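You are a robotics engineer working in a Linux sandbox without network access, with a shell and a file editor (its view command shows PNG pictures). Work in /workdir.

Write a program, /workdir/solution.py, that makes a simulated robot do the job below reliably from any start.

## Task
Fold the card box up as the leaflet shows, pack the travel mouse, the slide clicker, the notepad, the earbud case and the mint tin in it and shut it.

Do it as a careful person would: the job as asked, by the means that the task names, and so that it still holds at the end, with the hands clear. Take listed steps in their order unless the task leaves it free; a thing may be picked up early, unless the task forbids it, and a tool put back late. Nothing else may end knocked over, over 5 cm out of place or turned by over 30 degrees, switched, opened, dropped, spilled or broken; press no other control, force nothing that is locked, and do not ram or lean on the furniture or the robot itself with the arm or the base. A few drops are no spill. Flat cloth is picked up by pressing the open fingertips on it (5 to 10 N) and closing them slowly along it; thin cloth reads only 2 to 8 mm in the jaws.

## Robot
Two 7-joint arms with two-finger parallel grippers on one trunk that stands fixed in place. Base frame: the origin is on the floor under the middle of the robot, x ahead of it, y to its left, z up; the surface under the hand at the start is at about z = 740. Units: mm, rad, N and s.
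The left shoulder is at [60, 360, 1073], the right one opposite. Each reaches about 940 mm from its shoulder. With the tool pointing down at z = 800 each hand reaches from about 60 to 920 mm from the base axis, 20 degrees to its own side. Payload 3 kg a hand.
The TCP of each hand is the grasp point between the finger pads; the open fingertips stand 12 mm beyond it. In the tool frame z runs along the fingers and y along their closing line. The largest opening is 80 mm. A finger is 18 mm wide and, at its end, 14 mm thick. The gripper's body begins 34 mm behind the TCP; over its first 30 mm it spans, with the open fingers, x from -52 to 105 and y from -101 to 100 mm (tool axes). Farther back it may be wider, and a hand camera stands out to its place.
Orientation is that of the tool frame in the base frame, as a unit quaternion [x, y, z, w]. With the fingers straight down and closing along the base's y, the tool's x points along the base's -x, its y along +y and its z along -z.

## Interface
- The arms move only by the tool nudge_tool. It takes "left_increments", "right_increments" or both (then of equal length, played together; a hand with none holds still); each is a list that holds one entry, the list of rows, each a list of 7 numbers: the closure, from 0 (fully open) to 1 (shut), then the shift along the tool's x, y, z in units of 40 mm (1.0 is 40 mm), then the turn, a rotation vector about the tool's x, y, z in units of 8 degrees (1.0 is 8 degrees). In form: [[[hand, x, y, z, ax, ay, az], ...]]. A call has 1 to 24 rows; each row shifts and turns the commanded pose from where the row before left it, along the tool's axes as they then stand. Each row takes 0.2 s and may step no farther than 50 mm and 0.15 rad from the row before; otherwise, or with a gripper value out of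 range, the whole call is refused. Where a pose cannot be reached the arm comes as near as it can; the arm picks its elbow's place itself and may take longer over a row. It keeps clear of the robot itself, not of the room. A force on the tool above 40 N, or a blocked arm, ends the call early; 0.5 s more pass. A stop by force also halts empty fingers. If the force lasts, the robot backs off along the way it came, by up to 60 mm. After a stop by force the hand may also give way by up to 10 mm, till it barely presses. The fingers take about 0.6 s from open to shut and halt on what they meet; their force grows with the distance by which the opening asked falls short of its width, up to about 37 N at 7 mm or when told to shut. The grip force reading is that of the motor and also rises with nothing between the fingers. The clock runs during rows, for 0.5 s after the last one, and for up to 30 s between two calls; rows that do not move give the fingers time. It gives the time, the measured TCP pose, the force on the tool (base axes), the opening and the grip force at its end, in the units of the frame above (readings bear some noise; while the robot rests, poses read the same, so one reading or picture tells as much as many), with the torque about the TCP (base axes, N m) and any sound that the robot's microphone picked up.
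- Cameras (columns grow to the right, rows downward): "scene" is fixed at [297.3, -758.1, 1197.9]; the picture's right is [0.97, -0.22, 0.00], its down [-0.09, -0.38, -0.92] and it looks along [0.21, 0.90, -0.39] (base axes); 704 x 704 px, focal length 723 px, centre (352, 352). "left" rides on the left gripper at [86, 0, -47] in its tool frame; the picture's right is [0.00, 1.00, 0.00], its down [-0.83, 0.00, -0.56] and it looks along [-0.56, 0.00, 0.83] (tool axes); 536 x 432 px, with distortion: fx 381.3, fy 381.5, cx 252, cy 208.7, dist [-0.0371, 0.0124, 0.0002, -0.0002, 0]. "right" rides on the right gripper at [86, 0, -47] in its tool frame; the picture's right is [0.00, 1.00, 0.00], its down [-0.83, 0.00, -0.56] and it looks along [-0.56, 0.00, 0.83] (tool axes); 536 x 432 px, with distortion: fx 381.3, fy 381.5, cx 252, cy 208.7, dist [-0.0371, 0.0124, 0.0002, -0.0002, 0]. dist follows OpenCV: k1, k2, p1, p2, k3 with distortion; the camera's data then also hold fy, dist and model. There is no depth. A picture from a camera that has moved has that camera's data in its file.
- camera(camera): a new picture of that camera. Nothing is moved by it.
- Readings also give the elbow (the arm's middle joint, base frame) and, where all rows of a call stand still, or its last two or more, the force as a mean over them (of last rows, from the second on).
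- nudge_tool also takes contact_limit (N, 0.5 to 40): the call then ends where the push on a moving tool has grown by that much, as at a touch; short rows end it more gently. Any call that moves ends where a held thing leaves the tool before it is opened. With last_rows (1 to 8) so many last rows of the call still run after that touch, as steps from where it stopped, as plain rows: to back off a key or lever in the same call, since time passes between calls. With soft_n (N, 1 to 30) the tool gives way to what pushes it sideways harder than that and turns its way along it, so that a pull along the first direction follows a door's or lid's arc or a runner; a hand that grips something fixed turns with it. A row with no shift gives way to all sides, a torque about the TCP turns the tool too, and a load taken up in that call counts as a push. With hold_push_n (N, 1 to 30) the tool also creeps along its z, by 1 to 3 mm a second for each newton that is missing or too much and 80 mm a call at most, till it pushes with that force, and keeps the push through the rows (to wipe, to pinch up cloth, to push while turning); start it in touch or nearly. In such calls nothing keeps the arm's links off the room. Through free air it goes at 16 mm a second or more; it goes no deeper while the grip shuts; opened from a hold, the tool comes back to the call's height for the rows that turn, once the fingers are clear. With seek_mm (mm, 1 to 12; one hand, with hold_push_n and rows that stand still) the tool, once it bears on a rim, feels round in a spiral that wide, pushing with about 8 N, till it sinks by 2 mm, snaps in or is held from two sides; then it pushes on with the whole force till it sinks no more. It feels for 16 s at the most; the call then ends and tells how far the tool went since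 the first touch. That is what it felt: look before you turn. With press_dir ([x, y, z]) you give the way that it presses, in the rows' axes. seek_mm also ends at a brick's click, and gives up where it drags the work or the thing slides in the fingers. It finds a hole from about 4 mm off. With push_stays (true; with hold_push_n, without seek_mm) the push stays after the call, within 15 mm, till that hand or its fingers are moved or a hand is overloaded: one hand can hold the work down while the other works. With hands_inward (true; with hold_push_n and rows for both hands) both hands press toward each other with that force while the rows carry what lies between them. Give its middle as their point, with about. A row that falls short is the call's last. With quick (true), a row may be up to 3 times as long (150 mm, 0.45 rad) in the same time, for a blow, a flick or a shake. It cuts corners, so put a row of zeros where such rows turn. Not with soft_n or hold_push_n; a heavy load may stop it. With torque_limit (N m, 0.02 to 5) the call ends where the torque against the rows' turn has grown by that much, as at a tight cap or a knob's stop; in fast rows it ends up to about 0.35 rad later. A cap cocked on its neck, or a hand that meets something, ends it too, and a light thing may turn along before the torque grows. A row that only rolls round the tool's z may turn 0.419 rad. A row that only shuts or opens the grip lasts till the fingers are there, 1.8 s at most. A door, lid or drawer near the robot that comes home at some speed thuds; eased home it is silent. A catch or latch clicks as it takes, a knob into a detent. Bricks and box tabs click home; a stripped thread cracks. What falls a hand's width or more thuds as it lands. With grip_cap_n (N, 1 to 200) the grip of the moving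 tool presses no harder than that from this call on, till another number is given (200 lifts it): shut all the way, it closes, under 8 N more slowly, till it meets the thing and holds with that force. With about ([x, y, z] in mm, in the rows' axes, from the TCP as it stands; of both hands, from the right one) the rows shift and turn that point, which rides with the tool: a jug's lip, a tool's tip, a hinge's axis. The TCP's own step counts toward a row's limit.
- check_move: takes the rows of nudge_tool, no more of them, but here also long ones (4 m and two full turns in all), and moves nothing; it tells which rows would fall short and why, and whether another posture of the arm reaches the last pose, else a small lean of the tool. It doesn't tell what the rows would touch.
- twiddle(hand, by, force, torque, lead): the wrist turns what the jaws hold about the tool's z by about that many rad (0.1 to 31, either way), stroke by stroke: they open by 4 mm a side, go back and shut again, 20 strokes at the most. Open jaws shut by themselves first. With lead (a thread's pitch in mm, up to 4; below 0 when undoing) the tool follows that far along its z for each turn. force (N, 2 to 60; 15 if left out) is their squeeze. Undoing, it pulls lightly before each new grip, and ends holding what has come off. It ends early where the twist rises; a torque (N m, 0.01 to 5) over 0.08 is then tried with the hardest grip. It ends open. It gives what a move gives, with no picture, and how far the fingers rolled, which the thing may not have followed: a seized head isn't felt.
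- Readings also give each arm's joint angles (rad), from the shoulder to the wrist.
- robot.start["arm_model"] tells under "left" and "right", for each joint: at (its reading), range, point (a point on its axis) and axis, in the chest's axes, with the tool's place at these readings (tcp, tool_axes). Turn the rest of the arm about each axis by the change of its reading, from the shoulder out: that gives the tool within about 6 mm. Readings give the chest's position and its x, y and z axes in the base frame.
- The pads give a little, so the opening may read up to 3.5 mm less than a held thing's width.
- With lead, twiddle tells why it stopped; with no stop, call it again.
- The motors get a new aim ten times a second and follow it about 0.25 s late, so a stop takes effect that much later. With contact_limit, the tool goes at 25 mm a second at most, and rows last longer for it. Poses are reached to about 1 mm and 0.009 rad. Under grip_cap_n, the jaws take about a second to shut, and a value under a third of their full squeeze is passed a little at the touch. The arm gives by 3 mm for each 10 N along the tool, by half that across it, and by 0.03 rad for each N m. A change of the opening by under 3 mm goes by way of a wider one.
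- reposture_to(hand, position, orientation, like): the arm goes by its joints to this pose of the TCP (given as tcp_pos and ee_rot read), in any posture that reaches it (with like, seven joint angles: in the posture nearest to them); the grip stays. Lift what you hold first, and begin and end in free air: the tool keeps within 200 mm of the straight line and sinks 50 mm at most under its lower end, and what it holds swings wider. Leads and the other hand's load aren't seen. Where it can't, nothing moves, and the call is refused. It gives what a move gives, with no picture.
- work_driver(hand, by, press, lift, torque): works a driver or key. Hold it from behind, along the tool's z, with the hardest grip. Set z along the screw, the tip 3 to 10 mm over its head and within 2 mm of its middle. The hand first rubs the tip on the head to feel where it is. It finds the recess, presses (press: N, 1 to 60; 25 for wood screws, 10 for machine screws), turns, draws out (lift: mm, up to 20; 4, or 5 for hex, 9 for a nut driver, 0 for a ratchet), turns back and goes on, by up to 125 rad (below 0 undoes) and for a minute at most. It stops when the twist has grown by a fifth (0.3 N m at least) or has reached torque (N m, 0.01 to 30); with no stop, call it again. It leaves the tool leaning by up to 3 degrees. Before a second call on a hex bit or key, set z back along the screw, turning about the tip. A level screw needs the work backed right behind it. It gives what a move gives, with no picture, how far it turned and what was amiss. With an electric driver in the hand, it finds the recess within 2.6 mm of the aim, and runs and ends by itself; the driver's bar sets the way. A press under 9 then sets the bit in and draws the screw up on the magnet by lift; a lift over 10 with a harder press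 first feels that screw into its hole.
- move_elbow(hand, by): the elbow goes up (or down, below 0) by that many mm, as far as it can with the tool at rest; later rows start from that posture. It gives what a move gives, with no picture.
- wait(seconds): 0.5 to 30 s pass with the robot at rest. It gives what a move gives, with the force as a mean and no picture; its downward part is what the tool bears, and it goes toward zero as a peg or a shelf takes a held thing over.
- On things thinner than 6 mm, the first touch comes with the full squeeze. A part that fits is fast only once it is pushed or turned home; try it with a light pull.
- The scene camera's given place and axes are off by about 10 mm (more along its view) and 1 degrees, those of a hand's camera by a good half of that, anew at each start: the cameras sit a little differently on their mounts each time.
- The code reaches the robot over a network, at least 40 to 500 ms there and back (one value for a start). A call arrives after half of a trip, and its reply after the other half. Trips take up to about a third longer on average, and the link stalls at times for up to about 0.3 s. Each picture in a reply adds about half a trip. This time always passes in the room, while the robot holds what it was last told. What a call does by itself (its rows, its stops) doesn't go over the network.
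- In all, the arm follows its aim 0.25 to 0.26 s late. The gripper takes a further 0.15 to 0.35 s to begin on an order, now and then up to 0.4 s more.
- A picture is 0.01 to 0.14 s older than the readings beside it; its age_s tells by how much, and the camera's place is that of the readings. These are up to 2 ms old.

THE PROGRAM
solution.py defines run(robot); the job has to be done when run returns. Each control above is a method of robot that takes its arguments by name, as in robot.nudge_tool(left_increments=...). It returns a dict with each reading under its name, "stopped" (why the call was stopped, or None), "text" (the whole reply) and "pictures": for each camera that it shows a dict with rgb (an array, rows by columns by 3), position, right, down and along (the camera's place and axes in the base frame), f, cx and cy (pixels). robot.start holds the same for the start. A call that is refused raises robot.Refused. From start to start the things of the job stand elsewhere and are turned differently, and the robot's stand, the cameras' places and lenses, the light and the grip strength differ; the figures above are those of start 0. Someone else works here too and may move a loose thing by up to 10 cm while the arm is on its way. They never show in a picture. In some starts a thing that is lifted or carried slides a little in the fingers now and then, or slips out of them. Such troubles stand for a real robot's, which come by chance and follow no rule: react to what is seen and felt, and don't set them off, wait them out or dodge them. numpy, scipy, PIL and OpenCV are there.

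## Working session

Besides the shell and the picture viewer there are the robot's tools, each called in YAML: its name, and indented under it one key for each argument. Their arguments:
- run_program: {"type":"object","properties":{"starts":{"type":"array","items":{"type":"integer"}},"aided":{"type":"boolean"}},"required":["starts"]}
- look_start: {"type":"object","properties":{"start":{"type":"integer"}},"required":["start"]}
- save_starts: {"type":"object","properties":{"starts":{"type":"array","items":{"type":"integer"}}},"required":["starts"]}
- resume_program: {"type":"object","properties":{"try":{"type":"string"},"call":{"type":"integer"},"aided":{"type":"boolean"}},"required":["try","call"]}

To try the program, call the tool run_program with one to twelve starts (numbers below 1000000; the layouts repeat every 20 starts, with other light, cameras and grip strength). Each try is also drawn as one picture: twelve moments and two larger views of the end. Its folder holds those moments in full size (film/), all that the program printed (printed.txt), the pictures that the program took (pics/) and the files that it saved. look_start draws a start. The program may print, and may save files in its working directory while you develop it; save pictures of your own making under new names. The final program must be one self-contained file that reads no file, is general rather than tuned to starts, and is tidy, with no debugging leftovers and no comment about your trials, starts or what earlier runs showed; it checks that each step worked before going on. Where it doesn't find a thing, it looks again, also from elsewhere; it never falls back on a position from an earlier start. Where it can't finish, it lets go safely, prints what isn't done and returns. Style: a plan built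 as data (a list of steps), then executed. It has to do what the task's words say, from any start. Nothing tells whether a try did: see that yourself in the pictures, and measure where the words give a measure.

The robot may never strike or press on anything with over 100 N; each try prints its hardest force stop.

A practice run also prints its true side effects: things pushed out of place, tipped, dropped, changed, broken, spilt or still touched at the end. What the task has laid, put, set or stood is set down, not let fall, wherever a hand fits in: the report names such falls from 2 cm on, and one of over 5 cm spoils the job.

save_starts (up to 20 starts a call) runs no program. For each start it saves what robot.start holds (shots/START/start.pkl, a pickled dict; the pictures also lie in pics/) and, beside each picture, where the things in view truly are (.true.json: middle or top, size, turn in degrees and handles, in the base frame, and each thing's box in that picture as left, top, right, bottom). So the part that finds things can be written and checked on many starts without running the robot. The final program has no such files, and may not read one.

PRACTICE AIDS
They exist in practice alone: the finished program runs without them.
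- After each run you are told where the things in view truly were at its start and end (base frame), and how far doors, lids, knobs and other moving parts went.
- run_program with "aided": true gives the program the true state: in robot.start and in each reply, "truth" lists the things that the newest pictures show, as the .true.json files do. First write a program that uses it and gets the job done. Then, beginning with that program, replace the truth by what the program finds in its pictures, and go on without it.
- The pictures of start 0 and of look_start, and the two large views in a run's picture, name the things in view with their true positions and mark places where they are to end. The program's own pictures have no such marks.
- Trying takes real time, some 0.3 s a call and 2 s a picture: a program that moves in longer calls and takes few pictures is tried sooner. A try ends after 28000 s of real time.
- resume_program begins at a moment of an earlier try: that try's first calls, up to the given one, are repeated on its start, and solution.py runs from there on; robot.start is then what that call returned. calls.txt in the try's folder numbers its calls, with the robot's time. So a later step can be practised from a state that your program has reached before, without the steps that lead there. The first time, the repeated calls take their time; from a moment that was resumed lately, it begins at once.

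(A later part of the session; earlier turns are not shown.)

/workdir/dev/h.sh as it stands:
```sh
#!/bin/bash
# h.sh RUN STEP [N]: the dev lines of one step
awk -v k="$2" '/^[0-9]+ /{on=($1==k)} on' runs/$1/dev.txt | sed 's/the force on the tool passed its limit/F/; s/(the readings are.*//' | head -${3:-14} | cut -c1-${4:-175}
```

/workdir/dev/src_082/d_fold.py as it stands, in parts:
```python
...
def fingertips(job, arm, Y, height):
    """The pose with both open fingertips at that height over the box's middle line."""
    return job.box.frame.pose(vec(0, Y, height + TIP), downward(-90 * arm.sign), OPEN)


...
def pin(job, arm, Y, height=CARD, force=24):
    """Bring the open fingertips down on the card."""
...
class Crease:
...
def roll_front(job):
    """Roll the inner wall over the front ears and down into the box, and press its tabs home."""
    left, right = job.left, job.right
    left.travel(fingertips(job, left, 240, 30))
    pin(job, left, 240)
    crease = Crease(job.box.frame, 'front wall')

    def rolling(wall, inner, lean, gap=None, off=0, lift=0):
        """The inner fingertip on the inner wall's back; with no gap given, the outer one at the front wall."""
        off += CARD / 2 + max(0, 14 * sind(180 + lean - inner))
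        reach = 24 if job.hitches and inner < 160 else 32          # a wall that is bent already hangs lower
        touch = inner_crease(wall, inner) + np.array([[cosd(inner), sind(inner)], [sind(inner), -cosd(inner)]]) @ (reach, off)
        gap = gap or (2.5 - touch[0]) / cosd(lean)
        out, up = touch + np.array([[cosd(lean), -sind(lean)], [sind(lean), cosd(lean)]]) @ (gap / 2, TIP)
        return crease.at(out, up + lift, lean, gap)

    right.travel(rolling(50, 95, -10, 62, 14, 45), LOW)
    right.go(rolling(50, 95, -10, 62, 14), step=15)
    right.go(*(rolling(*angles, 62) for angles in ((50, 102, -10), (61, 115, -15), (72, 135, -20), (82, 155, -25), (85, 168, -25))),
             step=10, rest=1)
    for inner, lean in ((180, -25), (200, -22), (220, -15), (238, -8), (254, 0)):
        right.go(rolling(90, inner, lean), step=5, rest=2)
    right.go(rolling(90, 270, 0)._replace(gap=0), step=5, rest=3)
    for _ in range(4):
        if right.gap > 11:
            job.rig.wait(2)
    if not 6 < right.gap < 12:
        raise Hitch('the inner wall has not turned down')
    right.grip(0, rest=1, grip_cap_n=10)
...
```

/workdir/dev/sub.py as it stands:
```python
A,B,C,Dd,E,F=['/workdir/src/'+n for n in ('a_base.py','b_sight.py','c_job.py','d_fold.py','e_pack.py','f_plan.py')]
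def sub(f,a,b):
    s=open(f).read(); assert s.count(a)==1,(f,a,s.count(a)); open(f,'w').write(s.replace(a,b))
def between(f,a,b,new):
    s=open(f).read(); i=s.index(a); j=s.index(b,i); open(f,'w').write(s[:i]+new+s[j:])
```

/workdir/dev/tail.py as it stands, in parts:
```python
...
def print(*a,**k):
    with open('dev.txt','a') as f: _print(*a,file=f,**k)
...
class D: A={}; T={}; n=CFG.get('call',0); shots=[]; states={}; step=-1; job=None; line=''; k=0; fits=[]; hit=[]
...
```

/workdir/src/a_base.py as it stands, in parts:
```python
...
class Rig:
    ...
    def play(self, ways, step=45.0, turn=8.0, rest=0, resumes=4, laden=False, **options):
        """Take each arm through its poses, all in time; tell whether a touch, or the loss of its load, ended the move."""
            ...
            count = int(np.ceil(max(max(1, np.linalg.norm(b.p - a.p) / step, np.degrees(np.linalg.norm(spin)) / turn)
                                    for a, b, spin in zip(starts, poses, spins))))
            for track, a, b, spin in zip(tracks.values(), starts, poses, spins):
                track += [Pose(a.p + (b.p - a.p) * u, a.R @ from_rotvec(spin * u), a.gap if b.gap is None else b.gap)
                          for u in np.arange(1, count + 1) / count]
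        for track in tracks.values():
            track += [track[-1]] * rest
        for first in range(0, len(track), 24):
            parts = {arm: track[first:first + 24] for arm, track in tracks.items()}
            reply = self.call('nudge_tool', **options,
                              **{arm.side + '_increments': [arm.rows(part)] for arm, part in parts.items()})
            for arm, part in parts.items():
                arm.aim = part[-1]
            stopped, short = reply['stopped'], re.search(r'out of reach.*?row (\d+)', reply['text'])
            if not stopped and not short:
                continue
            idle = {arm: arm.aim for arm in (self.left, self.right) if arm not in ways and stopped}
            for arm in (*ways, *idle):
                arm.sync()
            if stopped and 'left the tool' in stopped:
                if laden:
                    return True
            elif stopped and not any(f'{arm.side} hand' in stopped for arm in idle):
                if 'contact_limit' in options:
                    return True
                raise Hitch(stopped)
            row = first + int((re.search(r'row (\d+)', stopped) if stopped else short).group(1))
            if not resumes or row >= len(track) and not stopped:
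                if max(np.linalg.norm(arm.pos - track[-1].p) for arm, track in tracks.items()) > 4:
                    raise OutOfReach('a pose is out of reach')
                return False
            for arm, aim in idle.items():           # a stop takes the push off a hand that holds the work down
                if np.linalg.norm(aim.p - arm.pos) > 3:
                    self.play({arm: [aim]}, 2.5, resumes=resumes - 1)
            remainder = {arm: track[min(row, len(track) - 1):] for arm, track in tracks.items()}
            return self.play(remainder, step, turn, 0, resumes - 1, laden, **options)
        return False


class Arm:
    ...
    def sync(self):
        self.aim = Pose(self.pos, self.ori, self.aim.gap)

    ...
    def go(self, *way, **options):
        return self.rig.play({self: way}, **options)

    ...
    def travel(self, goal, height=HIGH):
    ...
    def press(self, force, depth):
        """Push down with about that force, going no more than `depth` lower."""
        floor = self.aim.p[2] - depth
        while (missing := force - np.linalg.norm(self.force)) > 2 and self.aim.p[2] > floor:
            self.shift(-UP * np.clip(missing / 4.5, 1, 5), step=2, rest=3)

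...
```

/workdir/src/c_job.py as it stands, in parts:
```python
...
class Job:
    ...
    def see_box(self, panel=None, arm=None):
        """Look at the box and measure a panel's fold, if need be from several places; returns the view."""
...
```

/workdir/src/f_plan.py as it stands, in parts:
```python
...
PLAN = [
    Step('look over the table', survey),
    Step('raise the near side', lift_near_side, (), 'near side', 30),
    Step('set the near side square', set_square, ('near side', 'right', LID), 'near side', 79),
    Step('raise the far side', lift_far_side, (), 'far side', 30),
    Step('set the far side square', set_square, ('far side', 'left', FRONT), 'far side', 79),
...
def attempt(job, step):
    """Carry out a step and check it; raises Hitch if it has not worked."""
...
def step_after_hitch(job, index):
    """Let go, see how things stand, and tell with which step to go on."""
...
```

```bash
cd /workdir && echo "== 60"; dev/h.sh 084_start60 9 12 200; dev/h.sh 084_start60 10 40 200; echo "== 66";  dev/h.sh 084_start66 10 12 200
```

```text
== 60
9 raise the front wall call 214 t=444 box [430 200   1]
  see#27  0.99 0.90 0.73 0.99 0.76 0.78 moved [-1  2  0] FW=51 (48) | FW48 wt11 iw36
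10 roll the inner wall in call 251 t=520 box [370 157   0]
   ! 262 roll_front:1261 row 4 (right hand): the held thing left the tool; the commanded 
   ! 265 roll_front:1261 row 4 (left hand): F at 40 
   ! 267 roll_front:1261 row 2 (right hand): the held thing left the tool; the commanded 
   ! 268 roll_front:1261 row 4 (left hand): F at 46 
HITCH 268 [('roll_front', 1261), ('go', 220), ('play', 187)]
    . 268  box -0,-1,2,-0,0 FW89 wt22 iw116 nfe90 ffe90 L(0,242,15 F0,0,7 g80) R(1,-72,43 F1,-0,0 g27)
roll the inner wall in: stopped in row 4 (left hand): F at 46 N 
  see#28  0.96 0.93 0.79 0.79 0.96 0.77 moved [0 0 0] FW=51 (51) | FW51 wt12 iw68 nfe85 ffe85
10 roll the inner wall in call 278 t=572 box [370 156   0]
   ! 287 roll_front:1261 row 4 (right hand): the held thing left the tool; the commanded 
HITCH 297 [('roll_front', 1267)]
    . 297  box 0,23,2,-0,0 FW46 wt-16 iw120 L(0,240,15 F-5,0,23 g80) R(1,-81,31 F1,-5,0 g24)
roll the inner wall in: the inner wall has not turned down
  see#29  0.95 0.82 0.78 0.96 0.96 0.55 moved [ 0 27  0] FW=43 (47) | wt2 iw72 fs84
10 roll the inner wall in call 307 t=628 box [370 183   0]
HITCH 324 [('roll_front', 1267)]
    . 324  box 1,0,2,-0,1 FW71 wt5 iw109 l2 nfe87 ffe87 L(2,238,15 F-2,3,23 g80) R(3,-77,48 F-3,-4,31 g47)
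roll the inner wall in: the inner wall has not turned down
  see#30  0.96 0.94 0.80 0.80 0.96 0.78 moved [1 0 0] FW=48 (51) | FW51 wt2 iw72 l0 nfe85 fs86 ffe85
10 roll the inner wall in call 336 t=685 box [371 183   0]
   ! 346 roll_front:1261 row 5 (left hand): F at 40 
HITCH 356 [('roll_front', 1267)]
    . 356  box 1,12,2,-0,0 FW53 wt-16 iw122 L(3,242,15 F1,9,23 g80) R(1,-85,29 F1,-12,1 g24)
roll the inner wall in: the inner wall has not turned down
  see#31  0.96 0.93 0.78 0.94 0.97 0.59 moved [ 0 17  0] FW=49 (51) | FW51 wt2 iw73 fs84
10 roll the inner wall in call 366 t=745 box [371 200   0]
   ! 374 roll_front:1261 row 3 (right hand): the held thing left the tool; the commanded 
HITCH 384 [('roll_front', 1267)]
    . 384  box 0,24,2,-0,0 FW46 wt-18 iw121 L(-0,240,15 F-4,0,22 g80) R(0,-81,31 F0,-4,0 g23)
roll the inner wall in: the inner wall has not turned down
  see#32  0.95 0.80 0.77 0.93 0.96 0.55 moved [ 1 25  0] FW=47 (49) | FW49 wt1 iw73
10 roll the inner wall in call 396 t=802 box [372 225   1]
HITCH 412 [('roll_front', 1267)]
    . 412  box 1,2,2,0,0 FW68 wt-16 iw119 L(0,242,15 F2,4,27 g80) R(2,-83,36 F-3,-13,9 g29)
roll the inner wall in: the inner wall has not turned down
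  see#33  0.98 0.95 0.81 0.81 0.98 0.78 moved [1 6 0] FW=49 (51) | FW51 wt1 iw73
10 roll the inner wall in call 424 t=859 box [373 231   1]
   ! 436 roll_front:1261 row 2 (right hand): the held thing left the tool; the commanded 
HITCH 444 [('roll_front', 1267)]
== 66
10 roll the inner wall in call 280 t=543 box [370 146   1]
   ! 302 roll_front:1272 row 4 (right hand): F at 40
HITCH 302 [('roll_front', 1272), ('press', 284), ('shift', 223)]
    . 302  box -0,-0,2,0,0 FW90 wt61 iw118 nfe90 ffe90 L(-0,240,15 F-0,-1,7 g80) R(1,-78,31 F0,-1,-0 g9)
roll the inner wall in: stopped in row 4 (right hand): F at 40 N 
  see#41  0.83 0.94 0.85 0.80 0.99 0.71 moved [ 1 -2  0] FW=57 (52) | FW52 wt34 iw70 nfe85 fs86 ffe85
10 roll the inner wall in call 312 t=612 box [371 144   1]
   ! 339 wait:144  heard: click, click
  see#42  0.99 0.84 0.85 0.85 0.70 0.99 moved [0 0 0] FW=91 (89) | FW89 wt85 iw94 nfe90 fs89 ffe90
```

```bash
cd /workdir && awk '$1==10 && $2<=298' runs/084_start60/log.txt | sed 's/\] \[[^]]*\] F/] F/g' | cut -c1-150; echo; awk '$1==10' runs/084_start48/log.txt | sed 's/\] \[[^]]*\] F/] F/g' | cut -c1-150 | head -22; grep -H -A1 "^9 raise" runs/08[124]*/dev.txt | grep -o "start[0-9]*\|FW=.*" | paste - - - | awk '{print $2,$3,$4,$5,$6,$7,$8,$9}' | head -40 | paste - - 
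```

```text
10 252 525 nudge_ roll_front:1243 | [366,396,781] F[-0,-0,0] g79.8 | [400,-270,1020] F[-0,-0,-0] g79.9
10 253 526 nudge_ pin:962 | [370,396,759] F[0,0,-1] g79.8 | [400,-270,1020] F[-1,0,0] g79.9
10 254 528 nudge_ pin:963 | [370,397,755] F[0,-1,19] g79.7 | [400,-270,1020] F[-0,-0,-1] g79.9
10 255 529 nudge_ pin:964 | [370,397,755] F[-0,-1,21] g79.7 | [400,-270,1020] F[0,1,0] g79.9
10 256 531 nudge_ pin:964 | [370,397,755] F[-1,2,24] g79.7 | [400,-270,1020] F[2,-0,0] g79.9
10 257 534 nudge_ roll_front:1256 | [370,397,755] F[-1,2,25] g79.7 | [372,-19,873] F[1,0,0] g62.2
10 258 535 nudge_ roll_front:1257 | [370,397,755] F[-1,2,25] g79.7 | [373,-16,825] F[2,0,0] g62.2
10 259 538 nudge_ roll_front:1258 | [370,397,755] F[-1,2,25] g79.7 | [371,74,801] F[2,-1,2] g62.2
10 260 540 nudge_ roll_front:1261 | [370,397,755] F[-1,1,25] g79.7 | [371,88,798] F[0,-2,2] g43.2
10 261 542 nudge_ roll_front:1261 | [370,397,755] F[0,2,24] g79.7 | [371,88,789] F[-2,-2,3] g39.6
10 262 543 nudge_ roll_front:1261 | [370,397,755] F[-0,0,1] g79.8 | [372,86,786] F[1,-1,2] g35.0
10 263 544 nudge_ roll_front:1261 | [370,397,755] F[4,-4,32] g79.7 | [372,86,786] F[1,1,3] g35.0
10 264 545 nudge_ roll_front:1261 | [370,397,755] F[5,-5,32] g79.7 | [371,86,784] F[1,-1,5] g34.8
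10 265 546 nudge_ roll_front:1261 | [370,398,755] F[1,-1,4] g79.8 | [371,86,782] F[1,-1,0] g28.5
10 266 548 nudge_ roll_front:1261 | [370,398,755] F[3,8,36] g79.7 | [371,85,782] F[-0,-2,0] g27.7
10 267 550 nudge_ roll_front:1261 | [369,398,755] F[-1,-1,7] g79.7 | [371,85,783] F[-1,-2,4] g27.2
10 268 551 nudge_ roll_front:1261 | [369,398,755] F[0,0,7] g79.8 | [371,84,783] F[1,-0,0] g27.2
10 269 553 wait wait:144 | [369,398,755] F[-2,-1,11] g79.8 | [371,85,783] F[1,-0,1] g27.0
10 270 555 nudge_ clear_hands:1811 | [369,398,755] F[-2,-1,11] g79.8 | [372,78,832] F[0,-0,-0] g26.7
10 271 557 nudge_ clear_hands:1811 | [370,397,805] F[-0,-0,-0] g79.8 | [372,78,832] F[1,-1,-0] g26.7
10 272 560 nudge_ park:790 | [369,398,806] F[0,-1,-0] g79.8 | [397,-271,1018] F[-0,-0,0] g79.6
10 273 562 repost reposture:276 | [369,398,806] F[-0,0,0] g79.8 | [400,-270,1019] F[-0,0,-0] g79.6
10 274 566 nudge_ park:790 | [421,521,1008] F[-0,-0,-0] g79.8 | [400,-270,1019] F[-0,1,-0] g79.6
10 275 568 repost reposture:276 | [420,520,1010] F[0,0,0] g79.8 | [400,-270,1019] F[0,-1,1] g79.6
10 276 570 nudge_ view_from:802 | [397,216,1027] F[-1,-0,1] g79.8 | [400,-270,1019] F[0,1,-0] g79.6
10 277 572 repost reposture:276 | [396,216,1026] F[0,-0,-1] g79.8 | [400,-270,1019] F[0,-0,-0] g79.6
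10 279 577 nudge_ roll_front:1243 | [368,397,784] F[-0,-0,0] g79.8 | [400,-270,1020] F[0,-0,-0] g79.6
10 280 578 nudge_ pin:962 | [368,395,757] F[0,-1,0] g79.8 | [400,-270,1019] F[-1,0,-0] g79.6
10 281 580 nudge_ pin:963 | [367,396,755] F[-3,-2,21] g79.7 | [400,-270,1019] F[1,-0,0] g79.6
10 282 582 nudge_ pin:964 | [367,396,755] F[-3,-4,24] g79.7 | [400,-270,1019] F[1,-0,-1] g79.6
10 283 584 nudge_ roll_front:1256 | [367,396,755] F[-5,-4,26] g79.7 | [372,-18,863] F[-0,0,0] g61.9
10 284 585 nudge_ roll_front:1257 | [367,396,755] F[-4,-4,25] g79.7 | [372,-18,819] F[-0,-0,-0] g61.9
10 285 588 nudge_ roll_front:1258 | [367,396,755] F[-4,-4,25] g79.7 | [371,72,804] F[1,-0,0] g61.9
10 286 590 nudge_ roll_front:1261 | [367,396,755] F[-3,-3,24] g79.7 | [370,85,801] F[1,-4,1] g43.1
10 287 592 nudge_ roll_front:1261 | [367,396,755] F[-2,1,3] g79.8 | [370,86,795] F[-0,0,-1] g40.1
10 288 593 nudge_ roll_front:1261 | [368,396,755] F[-7,-3,23] g79.7 | [370,86,795] F[-0,-1,1] g40.1
10 289 594 nudge_ roll_front:1261 | [368,396,755] F[-7,-4,23] g79.8 | [371,87,789] F[-0,-1,-0] g40.2
10 290 596 nudge_ roll_front:1261 | [368,396,755] F[-7,-2,24] g79.7 | [372,86,782] F[1,-0,1] g34.1
10 291 597 nudge_ roll_front:1261 | [368,396,755] F[-6,-1,24] g79.8 | [372,84,778] F[-1,-4,3] g29.5
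10 292 598 nudge_ roll_front:1261 | [368,397,755] F[-5,-0,23] g79.8 | [372,79,774] F[-0,-6,1] g24.8
10 293 600 nudge_ roll_front:1262 | [368,397,755] F[-7,0,24] g79.8 | [372,76,771] F[1,-4,-0] g24.1
10 294 602 wait wait:144 | [368,397,755] F[-6,-0,22] g79.8 | [372,75,771] F[1,-4,0] g23.9
10 295 605 wait wait:144 | [368,397,755] F[-5,-0,23] g79.8 | [372,75,771] F[1,-4,-0] g23.9
10 296 608 wait wait:144 | [368,397,755] F[-5,-0,24] g79.8 | [372,75,771] F[0,-5,1] g23.9
10 297 610 wait wait:144 | [368,397,755] F[-5,0,23] g79.8 | [372,75,771] F[1,-5,0] g23.9
10 298 612 wait wait:144 | [368,396,755] F[-6,-0,23] g79.8 | [372,75,771] F[0,-4,1] g23.9

10 218 488 nudge_ roll_front:1243 | [475,358,782] F[0,0,-0] g80.0 | [400,-270,1020] F[-0,-0,-0] g80.1
10 219 489 nudge_ pin:962 | [473,354,758] F[1,-0,-0] g80.0 | [400,-270,1020] F[0,0,-1] g80.1
10 220 491 nudge_ pin:963 | [474,353,755] F[-3,-1,18] g80.0 | [400,-270,1020] F[1,1,0] g80.1
10 221 493 nudge_ pin:964 | [474,353,755] F[-3,-1,21] g80.0 | [400,-270,1020] F[0,0,-1] g80.1
10 222 494 nudge_ pin:964 | [474,353,755] F[-4,-0,20] g80.0 | [400,-270,1020] F[0,-0,0] g80.1
10 223 496 nudge_ pin:964 | [474,353,755] F[-2,1,23] g80.0 | [400,-270,1020] F[-0,-0,0] g80.1
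10 224 498 nudge_ roll_front:1256 | [474,353,755] F[-3,3,24] g80.0 | [470,-55,873] F[-0,-0,0] g62.3
10 225 500 nudge_ roll_front:1257 | [474,353,755] F[-2,0,22] g80.0 | [475,-61,827] F[-0,-0,-0] g62.3
10 226 503 nudge_ roll_front:1258 | [474,353,755] F[-2,2,22] g80.0 | [476,29,803] F[-2,0,3] g62.3
10 227 505 nudge_ roll_front:1261 | [474,353,755] F[-1,1,22] g80.0 | [476,43,800] F[0,-2,3] g43.3
10 228 506 nudge_ roll_front:1261 | [474,353,755] F[-1,2,23] g80.0 | [476,45,791] F[0,0,4] g41.8
10 229 508 nudge_ roll_front:1261 | [474,353,755] F[-2,0,22] g80.0 | [476,44,783] F[0,3,3] g35.4
10 230 510 nudge_ roll_front:1261 | [474,353,755] F[-2,1,24] g80.0 | [476,44,780] F[-0,5,6] g28.2
10 231 512 nudge_ roll_front:1261 | [474,352,755] F[-2,-0,23] g80.0 | [475,42,778] F[2,9,4] g19.7
10 232 514 nudge_ roll_front:1262 | [475,351,755] F[-1,-4,22] g79.9 | [475,35,772] F[-2,2,4] g9.9
10 233 515 nudge_ roll_front:1268 | [475,351,755] F[-1,-3,22] g79.9 | [475,35,772] F[-2,2,2] g9.0
10 234 517 nudge_ roll_front:1272 | [475,351,755] F[0,-3,22] g79.9 | [475,34,770] F[-2,-0,9] g8.9
10 235 519 nudge_ roll_front:1272 | [475,351,755] F[-0,-3,22] g79.9 | [476,34,766] F[-1,1,10] g8.9
10 236 521 nudge_ roll_front:1272 | [475,351,755] F[-0,-3,22] g79.9 | [477,34,761] F[-2,-2,12] g9.0
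10 237 523 nudge_ roll_front:1272 | [475,351,755] F[0,-2,22] g79.9 | [477,34,760] F[-3,-5,22] g9.0
10 238 525 nudge_ roll_front:1272 | [475,351,755] F[0,-2,20] g79.9 | [477,34,760] F[-2,-4,26] g9.1
10 239 526 nudge_ roll_front:1272 | [475,351,755] F[1,-2,21] g79.9 | [477,34,760] F[-4,-5,30] g9.1
start20 FW=53 (49) | FW49 wt12 iw31 	start23 FW=52 (49) | FW49 wt10 iw34 
start24 FW=51 (49) | FW49 wt11 iw32 	start26 FW=52 (49) | FW49 wt12 iw32 ns84
start27 FW=51 (48) | FW48 wt12 iw35 	start28 FW=52 (49) | FW49 wt12 iw34 
start35 FW=52 (48) | FW48 wt12 iw33 	start36 FW=53 (49) | FW49 wt11 iw31 ns72
start37 FW=52 (49) | FW49 wt12 iw33 ns84	start38 FW=52 (49) | FW49 wt12 iw32 
start41 FW=51 (48) | FW48 wt11 iw34 	start49 FW=52 (48) | FW48 wt12 iw34 
start35 FW=52 (49) | FW49 wt12 iw31 	start40 FW=51 (48) | FW48 wt12 iw34 
start43 FW=50 (47) | FW47 wt12 iw36 	start45 start45      
FW=46 (44) | FW44 iw39 start46  	FW=52 (49) | FW49 wt12 iw33 start47 
FW=53 (48) | FW48 wt12 iw34 ns85 start55	FW=52 (49) | FW49 wt13 iw31 start56 
FW=51 (48) | FW48 wt11 iw34 start59 	FW=52 (49) | FW49 wt12 iw31 start72 
start72 start72      	start44 FW=51 (49) | FW49 wt12 iw32 
start48 FW=48 (47) | FW47 wt12 iw35 	start50 FW=53 (49) | FW49 wt12 iw34 
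start51 FW=52 (49) | FW49 wt12 iw33 	start53 FW=51 (48) | FW48 wt11 iw31 ns80
start54 FW=52 (49) | FW49 wt11 iw35 	start57 FW=53 (49) | FW49 wt12 iw32 
start58 FW=52 (49) | FW49 wt12 iw33 	start60 FW=51 (48) | FW48 wt11 iw36 
start61 FW=52 (48) | FW48 wt12 iw35 	start62 FW=50 (47) | FW47 wt12 iw35 
start66 FW=51 (48) | FW48 wt12 iw32 fs82	
```

```bash
cd /workdir && for s in 44 48 51 53 54 57 61 66; do echo "== $s"; grep -E "DROP|tumbled#|lift_out room|topple|drawn|in box .*$|^pack" runs/084_start$s/dev.txt | grep -v "dropped for" | sed -E 's/tumbled#[0-9]+ (True|False) ([0-9.]+) tilt ([0-9]+) \[[^]]*\] true (\[[^]]*\]) yaw [-0-9.]+ tilt ([0-9]+).*/\1 \2 t\3(\5) \4/; s/thing#[0-9]+ ([a-z]+) [a-z]* *(FAILED)? ([0-9.]+) moved.*in box (\[[^]]*\])/\1 \2 \3 \4/; s/  +/ /g' | tr '\n' ';' | cut -c1-1500; echo; done
```

```text
== 44
 DROP travel mouse [-19.2 -62.8]; travel 0.74 [-18.5 -57.8]; True 0.98 t42(47) [-19.4 -45.2 41.9]; lift_out room 15.1 [-19.7 -46.7 47.3] gap 66; False 1.10 t0(0) [ 111.8 -308.1 13.9]; travel 1.00 [-33.9 -11.3]; travel 0.98 [-57.9 -11.1]; DROP slide clicker [-25.7 -83.8]; False 1.09 t0(180) [ -37.9 -146.6 8.9]; slide 0.93 [-17.6 56.9]; slide 0.90 [-30.8 57.1];pack the notepad: the notepad has slipped from the jaws; False 1.11 t0(0) [ 252.9 -293.8 9.9]; notepad 0.85 [57.6 0. ]; notepad 1.00 [58.1 49.6]; earbud 0.96 [ 54.6 -17.7]; mint 0.88 [ -1.2 -10. ];

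== 48
 travel 1.00 [-33.5 -13.8]; travel 0.99 [-55.9 -13.3]; drawn clear slide clicker [22.5 39. ]; slide 0.92 [-20.2 55.7]; slide 0.93 [-28.9 56.6]; drawn clear notepad [-1.4 7.9]; DROP notepad [ 69.2 -46.8]; notepad 0.98 [ 21.5 -45.1]; False 0.97 t0(180) [ 21.3 -45.3 12.8]; notepad FAILED 0.10 [ 22.8 -44.6];pack the notepad: the notepad is not seen under the hand; notepad 0.98 [ 21.9 -45.2]; False 0.93 t0(180) [ 21.2 -45.7 12.8]; notepad 0.52 [ 20.7 -44.1]; notepad 0.84 [56.5 -1.4]; notepad 1.00 [57.3 52.1]; DROP earbud case [ 80.9 -58.1]; earbud FAILED 0.34 [ 81.1 -57.9]; True 0.95 t3(4) [ 82.3 -56.4 62.8]; lift_out room 11.7 [ 82.5 -55.6 62.8] gap 68; False 1.06 t0(0) [ 50.6 -190.5 10.8]; earbud 0.95 [ 54.4 -18. ]; DROP mint tin [ 36.1 -45.9]; mint FAILED 0.00 [ 35.7 -45.4]; True 0.86 t52(51) [ 39.2 -45.9 31.8]; lift_out room 5.7 [ 38.9 -41.6 42.8] gap 54; False 0.96 t0(0) [ 46.8 -198.9 8.8]; mint 1.01 [-1. -8.];

== 51
 travel 1.00 [-36.5 -10.7]; travel 0.99 [-57.3 -9.9]; DROP slide clicker [ 47.7 -13.3]; slide 0.92 [ 43.8 -12.4]; False 1.06 t0(0) [ 44.7 -11.7 12. ]; slide 0.99 [ 44.1 -12. ]; slide 0.86 [-19.6 55.7]; slide 0.91 [-32.7 56. ]; notepad 0.84 [56.1 -0.2]; notepad 1.00 [57.5 47.4]; DROP earbud case [ 59.4 -33.9]; earbud 0.98 [ 56.9 -34.8]; False 1.04 t0(0) [ 58. -34.6 14. ]; drawn clear earbud case [-42.3 15.4]; earbud 1.01 [ 15.5 -21. ]; earbud 0.96 [ 54.1 -22.4]; DROP mint tin [ 34. -64.4]; mint FAILED 0.17 [ 34. -64.3]; True 0.95 t38(37) [ 40.1 -54.7 51. ]; lift_out room 9.7 [ 40.4 -56. 49.4] gap 54; False 0.87 t0(0) [ 50.4 -188.6 9. ]; mint 0.88 [ 1.2 -10.8];

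== 53
pack the travel mouse: the travel mouse has slipped from the jaws; False 1.10 t0(0) [ -8.2 -190.8 13.8]; travel 1.00 [-36. -13.4]; travel 0.99 [-56.1 -12.8]; DROP slide clicker [ 97.9 -74.1]; False 0.92 t0(0) [ 152.1 -102.2 8.8]; slide 0.87 [-18.1 51.3]; slide 0.96 [-34.1 52.4]; drawn clear notepad [-19.2 16.1]; DROP notepad [ 48. -31.4]; notepad 1.00 [ 50.9 -31.1]; False 1.03 t0(0) [ 51. -31.3 12.8]; drawn clear notepad [ 4.3 24.6]; notepad 1.00 [56.3 -4.1]; notepad 0.88 [56. 0.8]; notepad 0.98 [56.9 49.9]; DROP earbud case [ 54.2 -23.5]; earbud 0.98 [ 53.8 -23.2]; False 1.05 t0(0) [ 54.8 -23.5 13.8]; earbud 1.01 [ 54.8 -22.6]; earbud 0.98 [ 53.6 -22.3]; mint 1.01 [ -1.7 -18.2];

== 54
 DROP travel mouse [-32.2 -59.6]; travel 0.79 [-31.8 -55.7]; True 1.00 t41(46) [-32.3 -44.8 41.9]; lift_out room 13.5 [-32.4 -45.1 46.3] gap 66; False 1.10 t0(0) [ -38.8 -187.8 13.9];pack the travel mouse: the travel mouse has slipped from the jaws; False 1.09 t0(0) [ -37.7 -165.7 13.9]; travel 1.00 [-34.7 -14. ]; travel 0.99 [-60.5 -13.7]; DROP slide clicker [ 6.7 -55.4]; slide 0.66 [ 2.8 -53. ]; False 0.95 t0(0) [ 18.9 -51.8 11.9]; drawn clear slide clicker [22.5 39. ]; slide 0.96 [ 41.5 -10.5]; slide 0.93 [-19.7 51.1]; slide 0.93 [-31.9 51.3]; notepad 0.89 [56.6 1.8]; notepad 1.00 [57. 48.4]; earbud 0.98 [ 52.7 -19.2]; DROP mint tin [ 49.3 -57.6]; mint 0.97 [ 64. -44.3]; True 0.91 t6(0) [ 57.6 -40.7 33.9]; topple; True 0.90 t42(40) [ 8.6 -39.7 23.9]; topple; False 0.83 t0(0) [ -8.9 -18. 11.9]; mint 0.73 [ -9. -17.2]; mint 0.88 [ -3.5 -10.8];

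== 57
 DROP travel mouse [-18. -68.9]; travel FAILED 0.31 [-19. -68.4]; True 0.97 t54(59) [-20.3 -52.5 46. ]; lift_out room 6.2 [-16.6 -68.2 62.4] gap 67;pack the travel mouse: a pose is out of reach; False 1.10 t0(0) [ -22.4 -134.6 14. ]; travel 1.00 [-35.1 -13.4]; travel 0.98 [-56.5 -14.1]; DROP slide clicker [-15. 23.7]; slide 0.91 [-12.6 45.4]; False 1.01 t0(0) [-14.1 46.2 12. ]; slide 0.97 [-12.8 45.6]; slide 0.93 [-17.5 56.2]; slide 0.93 [-30.7 56.8]; drawn clear notepad [ 4.3 24.6]; notepad 0.84 [56. -1.2]; notepad 0.98 [56.8 50.7]; drawn clear earbud case [-19.2 16.1]; DROP earbud case [ 42. -54.]; earbud 0.64 [-54. -24.2]; False 0.74 t0(90) [ 50.4 -43.3 25. ];pack the earbud case: the hand cannot get at the earbud case; earbud 0.76 [-53.9 -9.1]; False 0.76 t0(90) [ 50.4 -43.1 25. ];pack the earbud case: the hand cannot get at the earbud case; earbud 0.67 [-53.2 -8.4]; False 0.79 t0(90) [ 50.4 -43.1 25. ];pack the earbud case: not found: earbud case; earbud 0.72 [-54.3 -9.3]; False 0.77 t0(90) [ 50.6 -43. 25. ];pack the earbud case: the hand cannot get at the earbud case; earbud 0.67 [-53.2 -7.3]; False 0.78 t0(90) [ 50.5 -43.3 25. ];pack the earbud case: not found: earbud case; earbud 0.75 [-54.5 -8.4]; True 0.76 t42(90) [ 50.4 -43.5 25. ]; topple; True 0.86 t90(90) [ 51.4 -43.5 25. ]; topple; True 0.94 t90(90) [27.6 -1.4 25. ]; lift_out room 6.5 [28.5 -1.2 33.9] gap 68; False 1.04 t0(0) [ 16.8 -198.3 11. ]; earbud 0.96 [ 54.9 -20.1];pack the mint tin: the mint tin does no

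== 61
 travel 1.00 [-33.8 -14.5]; travel 0.99 [-59.8 -14.4]; DROP slide clicker [ 12.1 -77.4]; False 1.08 t0(180) [ 17.1 -161. 8.9]; slide 0.90 [-22.3 56.4]; slide 0.89 [-32.6 57. ]; DROP notepad [ 86.7 -70.3]; notepad FAILED 0.14 [ 85.5 -69.7]; True 1.00 t5(6) [ 86.1 -68.9 62.9]; lift_out room 5.1 [ 86. -68.4 61.3] gap 63; False 1.10 t0(0) [ 20.3 -190.6 9.9]; notepad 0.93 [59.8 4.4]; notepad 1.00 [60.1 50.8]; DROP earbud case [ 55.6 -20.2]; earbud 0.98 [ 56.4 -19.3]; False 1.09 t0(0) [ 56.6 -19.6 13.9]; earbud 1.01 [ 56.4 -19. ]; earbud 0.98 [ 54. -18.4];pack the mint tin: the mint tin has slipped from the jaws; False 1.00 t0(0) [ 95.5 -135.9 8.9]; drawn clear mint tin [65. 0.]; mint 0.88 [ 0.1 -10.1];

== 66
 DROP travel mouse [ -1. -77.9]; travel FAILED 0.30 [ -1.1 -76.8]; True 0.85 t60(65) [ 3.2 -56.3 46.8]; lift_out room 5.3 [ 4.8 -64. 61.5] gap 67; False 1.10 t0(0) [ 147.7 -175.7 13.8]; travel 1.00 [-34.5 -11.4]; travel 0.98 [-56.2 -9.8];pack the slide clicker: stopped in row 2 (right hand): the force on the tool passed its limit at 40 N (the readings are from after the stop); the commanded pose is now the measured one; False 1.10 t0(0) [ -30.2 -350.6 8.8]; drawn clear slide clicker [22.5 39. ]; slide 0.93 [-21.2 56.2]; slide 0.90 [-30.2 56.1]; DROP notepad [129.2 -78.8]; False 0.89 t0(0) [128.8 -76.2 9.8]; notepad 0.87 [57.4 1.4]; notepad 1.00 [56.7 49.6]; DROP earbud case [ 27.2 -51.2]; earbud 0.96 [ 28. -48.5]; False 1.04 t0(0) [ 27.5 -48.3 13.8]; drawn clear earbud case [-22.5 39. ]; earbud 1.01 [ 6.2 -9.3]; earbud 0.98 [ 54.6 -20.1]; mint 0.88 [-1.3 -9.6];
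```

```bash
cd /workdir && python3 - <<'EOF'
exec(open('/workdir/dev/sub.py').read())
sub(A,'''            parts = {arm: track[first:first + 24] for arm, track in tracks.items()}
''','''            parts = {arm: track[first:first + 24] for arm, track in tracks.items()}
            pushes = {arm: arm.force[2] for arm in (self.left, self.right) if arm not in ways}
''')
sub(A,'''            idle = {arm: arm.aim for arm in (self.left, self.right) if arm not in ways and stopped}
''','''            idle = pushes if stopped else {}
''')
sub(A,'''            for arm, aim in idle.items():           # a stop takes the push off a hand that holds the work down
                if np.linalg.norm(aim.p - arm.pos) > 3:
                    self.play({arm: [aim]}, 2.5, resumes=resumes - 1)
''','''            for arm, push in idle.items():          # a stop takes the push off a hand that holds the work down
                if push > 6:
                    arm.press(min(push, 24), 12)
''')
sub(Dd,'''    left.travel(fingertips(job, left, 240, 30))
    pin(job, left, 240)
''','''    left.travel(fingertips(job, left, 240, 30))
    pin(job, left, 240)
    left.go(left.aim, rest=3, hold_push_n=24, push_stays=True)
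''')
sub(Dd,'''    right.go(*(rolling(*angles, 62) for angles in ((50, 102, -10), (61, 115, -15), (72, 135, -20), (82, 155, -25), (85, 168, -25))),
             step=10, rest=1)
''','''    narrow = 44 if job.hitches else 62          # a bent inner wall does not draw the front wall up: the outer finger has to
    right.go(*(rolling(*pose) for pose in ((50, 102, -10, 62), (61, 115, -15, 62), (72, 135, -20, 62), (82, 155, -25, narrow),
                                           (85, 168, -25, narrow))), step=10, rest=1)
''')
EOF
cat > dev/x.py <<'EOF'

def extra(job):
    job.left.sync(); job.right.sync(); D.step=10
    job.box.state[1]+=27; job.see_box('front wall')
    for k in range(3):
        job.hitches=1+k
        try: attempt(job,PLAN[10]); print('OK'); break
        except Hitch as e: print(e); step_after_hitch(job,10)
EOF
python3 dev/build.py from=084_start60:10 trace=10 extra=dev/x.py
```

```text
resume 084_start60 call 251 t 520.0
```

resume_program:
  try: "084_start60"
  call: 307
  aided: true

```text
start 60: the program ran to its end; ended at 708 s after 38 calls; force stops 2, the hardest at 46 N; side effects: none; picture: runs/085_start60/film.png
truly, at the start (base frame, mm): card box middle [408.0, 200.0, 741.0], turned 5.0 degrees; travel mouse middle [330.0, -77.0, 754.0], turned -62.0 degrees; card box inside top [407.0, 201.0, 743.0], turned 5.0 degrees; slide clicker middle [443.0, -216.0, 749.0], turned 157.0 degrees; notepad middle [320.0, -202.0, 750.0], turned -15.0 degrees; earbud case middle [676.0, -76.0, 751.0], turned 56.0 degrees; mint tin middle [521.0, -29.0, 749.0], turned 162.0 degrees; box leaflet middle [702.0, 209.0, 873.0], turned -81.0 degrees; card box right back ear middle [520.0, 315.0, 741.0], turned to 0.0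 degrees (shut 90.0, open 0.0); card box right side middle [528.0, 209.0, 741.0], turned to 0.0 degrees (shut 90.0, open 0.0); black bag roll middle [450.0, -325.0, 822.0], turned -90.0 degrees; green bag roll middle [545.0, -325.0, 822.0], turned -90.0 degrees; blue bag roll middle [355.0, -325.0, 822.0], turned -90.0 degrees; card box right lid wing middle [501.0, 418.0, 741.0], turned to 0.0 degrees (shut 90.0, open 0.0); card box right front ear middle [537.0, 102.0, 741.0], turned to -0.0 degrees (shut 90.0, open 0.0); card box back wall middle [399.0, 306.0, 741.0], turned to -0.0 degrees (shut 90.0, open 0.0)
truly, at the end (base frame, mm): card box middle [370.0, 184.0, 742.0], turned 0.0 degrees; travel mouse middle [330.0, -77.0, 754.0], turned -62.0 degrees; card box inside top [370.0, 186.0, 743.0], turned 0.0 degrees; slide clicker middle [443.0, -216.0, 749.0], turned 157.0 degrees; notepad middle [320.0, -202.0, 750.0], turned -15.0 degrees; earbud case middle [676.0, -76.0, 751.0], turned 56.0 degrees; mint tin middle [521.0, -29.0, 749.0], turned 162.0 degrees; blue bag roll middle [355.0, -325.0, 822.0], turned -90.0 degrees; black bag roll middle [450.0, -325.0, 822.0], turned -90.0 degrees; green bag roll middle [545.0, -325.0, 822.0], turned -90.0 degrees; card box right back ear middle [439.0, 265.0, 766.0], turned to 84.0 degrees (shut 90.0, open 0.0); card box wall top middle [371.0, 105.0, 791.0], turned to 82.7 degrees (shut 90.0, open 0.0); card box right side middle [467.0, 185.0, 766.0], turned to 88.9 degrees (shut 90.0, open 0.0); card box left back ear middle [300.0, 265.0, 766.0], turned to 83.3 degrees (shut 90.0, open 0.0); card box back wall middle [370.0, 290.0, 742.0], turned to -0.0 degrees (shut 90.0, open 0.0); card box inner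 wall middle [371.0, 109.0, 767.0], turned to 96.4 degrees (shut 90.0, open 0.0)
truly, parts that move: card box right back ear turns from 90 (shut) to 0 (open) degrees: 0 at the start, -26.3 to 149 on the way, 84 at the end; card box right side turns from 90 (shut) to 0 (open) degrees: 0 at the start, 0 to 147.4 on the way, 88.9 at the end; card box right lid wing turns from 90 (shut) to 0 (open) degrees: 0 at the start, 0 to 1.2 on the way, 1.1 at the end; card box right front ear turns from 90 (shut) to 0 (open) degrees: -0 at the start, -26 to 148.3 on the way, 89.6 at the end; card box back wall turns from 90 (shut) to 0 (open) degrees: -0 at the start, -1.6 to 3.7 on the way, -0 at the end; card box lid turns from 90 (shut) to 0 (open) degrees: 0 at the start, 0 to 1.3 on the way, 0 at the end; card box left side turns from 90 (shut) to 0 (open) degrees: 0 at the start, 0 to 143.4 on the way, 83 at the end; card box front wall turns from 90 (shut) to 0 (open) degrees: -0 at the start, -0.6 to 90.7 on the way, 89.5 at the end
 step 10 hitches []
```

```bash
cd /workdir; cut -c1-170 runs/085*/dev.txt | head -60
```

```text
  see#0  0.96 0.95 0.85 0.97 0.97 0.78 moved [ 0 -1  0] FW=41 (48) | FW48 wt2 iw72 ns83 nfe85 nbe83 fs84 ffe85 fbe84
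10 roll the inner wall in call 253 t=629 box [370 183   0]
    . 254 roll_front:1244 box 0,0,2,-0,0  L(-0,243,42 F0,0,0 g80)
    . 255 pin:963 box 0,0,2,-0,0  L(0,239,20 F-0,-0,0 g80)
    . 256 pin:964 box 0,0,1,-0,0  L(-1,239,15 F-3,-2,16 g80)
    . 257 pin:965 box 0,0,1,-0,0  L(-1,239,15 F-3,-2,23 g80)
    . 258 roll_front:1246 box 0,0,2,-0,0  L(-1,239,15 F-4,1,23 g80)
    . 260 roll_front:1259 box 0,0,2,-0,0  L(-0,239,15 F-4,1,24 g80) R(-0,-174,78 F0,0,-0 g62)
    . 261 roll_front:1261 box 0,0,2,-0,0 FW79 wt5 iw88 nfe88 ffe88 L(-0,239,15 F-4,-0,23 g80) R(-2,-76,65 F-1,0,0 g44)
    . 262 roll_front:1264 box 0,0,2,-0,0 FW87 iw92 L(-0,239,15 F-4,1,22 g80) R(-2,-70,58 F2,-3,1 g43)
    . 263 roll_front:1264 box 0,0,1,-0,0 wt8 iw106 nfe89 L(-0,239,15 F-4,-0,22 g80) R(-2,-69,48 F-2,-2,1 g41)
    . 264 roll_front:1264 box 0,1,1,-0,0 FW90 wt11 iw117 ffe90 L(-0,239,15 F-1,2,22 g80) R(-1,-69,43 F0,2,2 g35)
    . 265 roll_front:1264 box 0,1,1,-0,0 wt19 iw118 L(-0,239,15 F-2,4,23 g80) R(-1,-69,41 F-1,2,9 g29)
    . 266 roll_front:1264 box 0,1,1,-0,0 wt30 L(-0,239,15 F-2,2,25 g80) R(-1,-71,40 F-2,-1,13 g23)
    . 267 roll_front:1265 box 0,1,2,-0,0 wt56 iw123 L(-0,239,15 F-1,3,26 g80) R(-1,-78,36 F-3,-2,13 g8)
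    . 268 roll_front:1271 box 0,1,1,-0,0 wt57 iw121 L(-0,239,15 F-1,2,24 g80) R(-1,-77,36 F-2,-2,11 g9)
    . 269 roll_front:1275 box 0,1,2,-0,0 wt60 L(-0,239,15 F-2,3,25 g80) R(-0,-78,32 F-1,-2,13 g9)
    . 270 roll_front:1275 box 0,1,2,-0,0  L(-0,239,15 F-1,2,25 g80) R(-0,-78,27 F-1,-3,14 g9)
    . 271 roll_front:1275 box 0,1,2,-0,0  L(-0,239,15 F-1,3,26 g80) R(-0,-78,22 F-0,-5,13 g9)
    . 272 roll_front:1275 box 0,1,2,-0,0 iw119 L(-0,239,15 F-1,3,25 g80) R(0,-78,21 F-2,-7,20 g9)
    . 273 roll_front:1275 box 0,1,2,-0,0 wt61 L(-0,239,15 F-2,4,24 g80) R(0,-78,20 F-7,-10,27 g9)
    . 274 roll_front:1275 box 0,1,2,-0,0 iw117 L(-0,239,15 F-1,3,26 g80) R(0,-78,20 F-4,-10,29 g9)
    . 275 roll_front:1275 box 0,1,2,-0,0 wt64 iw116 L(-0,239,15 F-0,4,24 g80) R(0,-78,20 F-5,-11,32 g9)
    . 277 roll_front:1275 box 1,1,2,-0,0 wt71 iw109 L(-0,239,15 F-2,4,25 g80) R(1,-77,19 F-3,-8,31 g10)
    . 278 roll_front:1275 box 1,1,2,-0,0 wt74 iw106 L(-0,239,15 F-0,4,25 g80) R(1,-77,19 F-3,-10,33 g10)
   ! 279 wait:144  heard: click, click
    . 280 roll_front:1275 box 1,1,2,-0,0 wt80 iw100 L(-0,239,15 F-0,4,24 g80) R(1,-77,18 F-1,-9,32 g10)
    . 282 roll_front:1279 box 1,1,2,-0,0 wt83 iw98 L(-0,239,15 F-2,4,26 g80) R(1,-77,18 F0,-4,15 g10)
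    . 283 roll_front:1280 box 1,1,1,-0,0  L(-0,239,15 F-1,4,25 g80) R(1,-77,18 F1,-2,12 g36)
    . 284 roll_front:1281 box 1,1,2,-0,0  L(-0,239,15 F-2,2,23 g80) R(-2,-80,80 F0,-1,0 g36)
    . 285 roll_front:1282 box 0,1,2,-0,0  L(0,239,54 F-0,1,-0 g80) R(-2,-80,80 F1,-1,-1 g36)
  see#1  0.99 0.83 0.84 0.76 0.99 0.99 moved [0 1 0] FW=90 (90) | fs89
OK
end t=707 real 89 table 740.1 FW90 wt83 iw96 ns83 nfe90 nbe83 fs89 ffe90 fbe84
```

```bash
cd /workdir; ls; wc -l src/*.py; ls runs | tail -5; cat dev/build.py
```

```text
dev
pics
runs
shots
solution.py
src
start0
  288 src/a_base.py
  460 src/b_sight.py
  192 src/c_job.py
  473 src/d_fold.py
  350 src/e_pack.py
  101 src/f_plan.py
 1864 total
084_start60
084_start61
084_start62
084_start66
085_start60
"""build.py [final] [from=RUN:STEP,RUN:STEP] [last=N] [trace=1,2] [retry=1] [extra=file]"""
import sys,glob,pickle,base64,re,os
src=''.join(open(f).read() for f in sorted(glob.glob('/workdir/src/*.py')))
a=dict(x.split('=') if '=' in x else (x,1) for x in sys.argv[1:]); cfg={}
if 'final' not in a:
    if 'from' in a:
        cfg['moments']=[]
        for item in a['from'].split(','):
            r,k=item.split(':'); d='/workdir/runs/'+r
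            if not os.path.isdir(d): d=sorted(glob.glob(d+'*'))[-1]
            st=pickle.load(open(d+'/states.pkl','rb'))[int(k)]
            t=float(re.search(r'^%s .* call %d t=(\d+)'%(k,st['call']),open(d+'/dev.txt').read(),re.M).group(1))
            cfg['moments'].append(dict(state=base64.b64encode(pickle.dumps(st)).decode(),first=int(k),call=st['call'],t=t)); print('resume',d.split('/')[-1],'call',st['call'],'t',t)
    for k in ('last','retry','below','first','more','fault'):
        if k in a: cfg[k]=int(a[k])
    if 'drops' in a: cfg['drops']=eval(a['drops'])
    for k in ('trace','skip'):
        if k in a: cfg[k]=[int(x) for x in a[k].split(',')]
    src+='\nCFG=%r\n'%cfg+open('/workdir/dev/tail.py').read()
    if 'extra' in a: src+=open(a['extra']).read()
compile(src,'solution.py','exec'); open('/workdir/solution.py','w').write(src)
```

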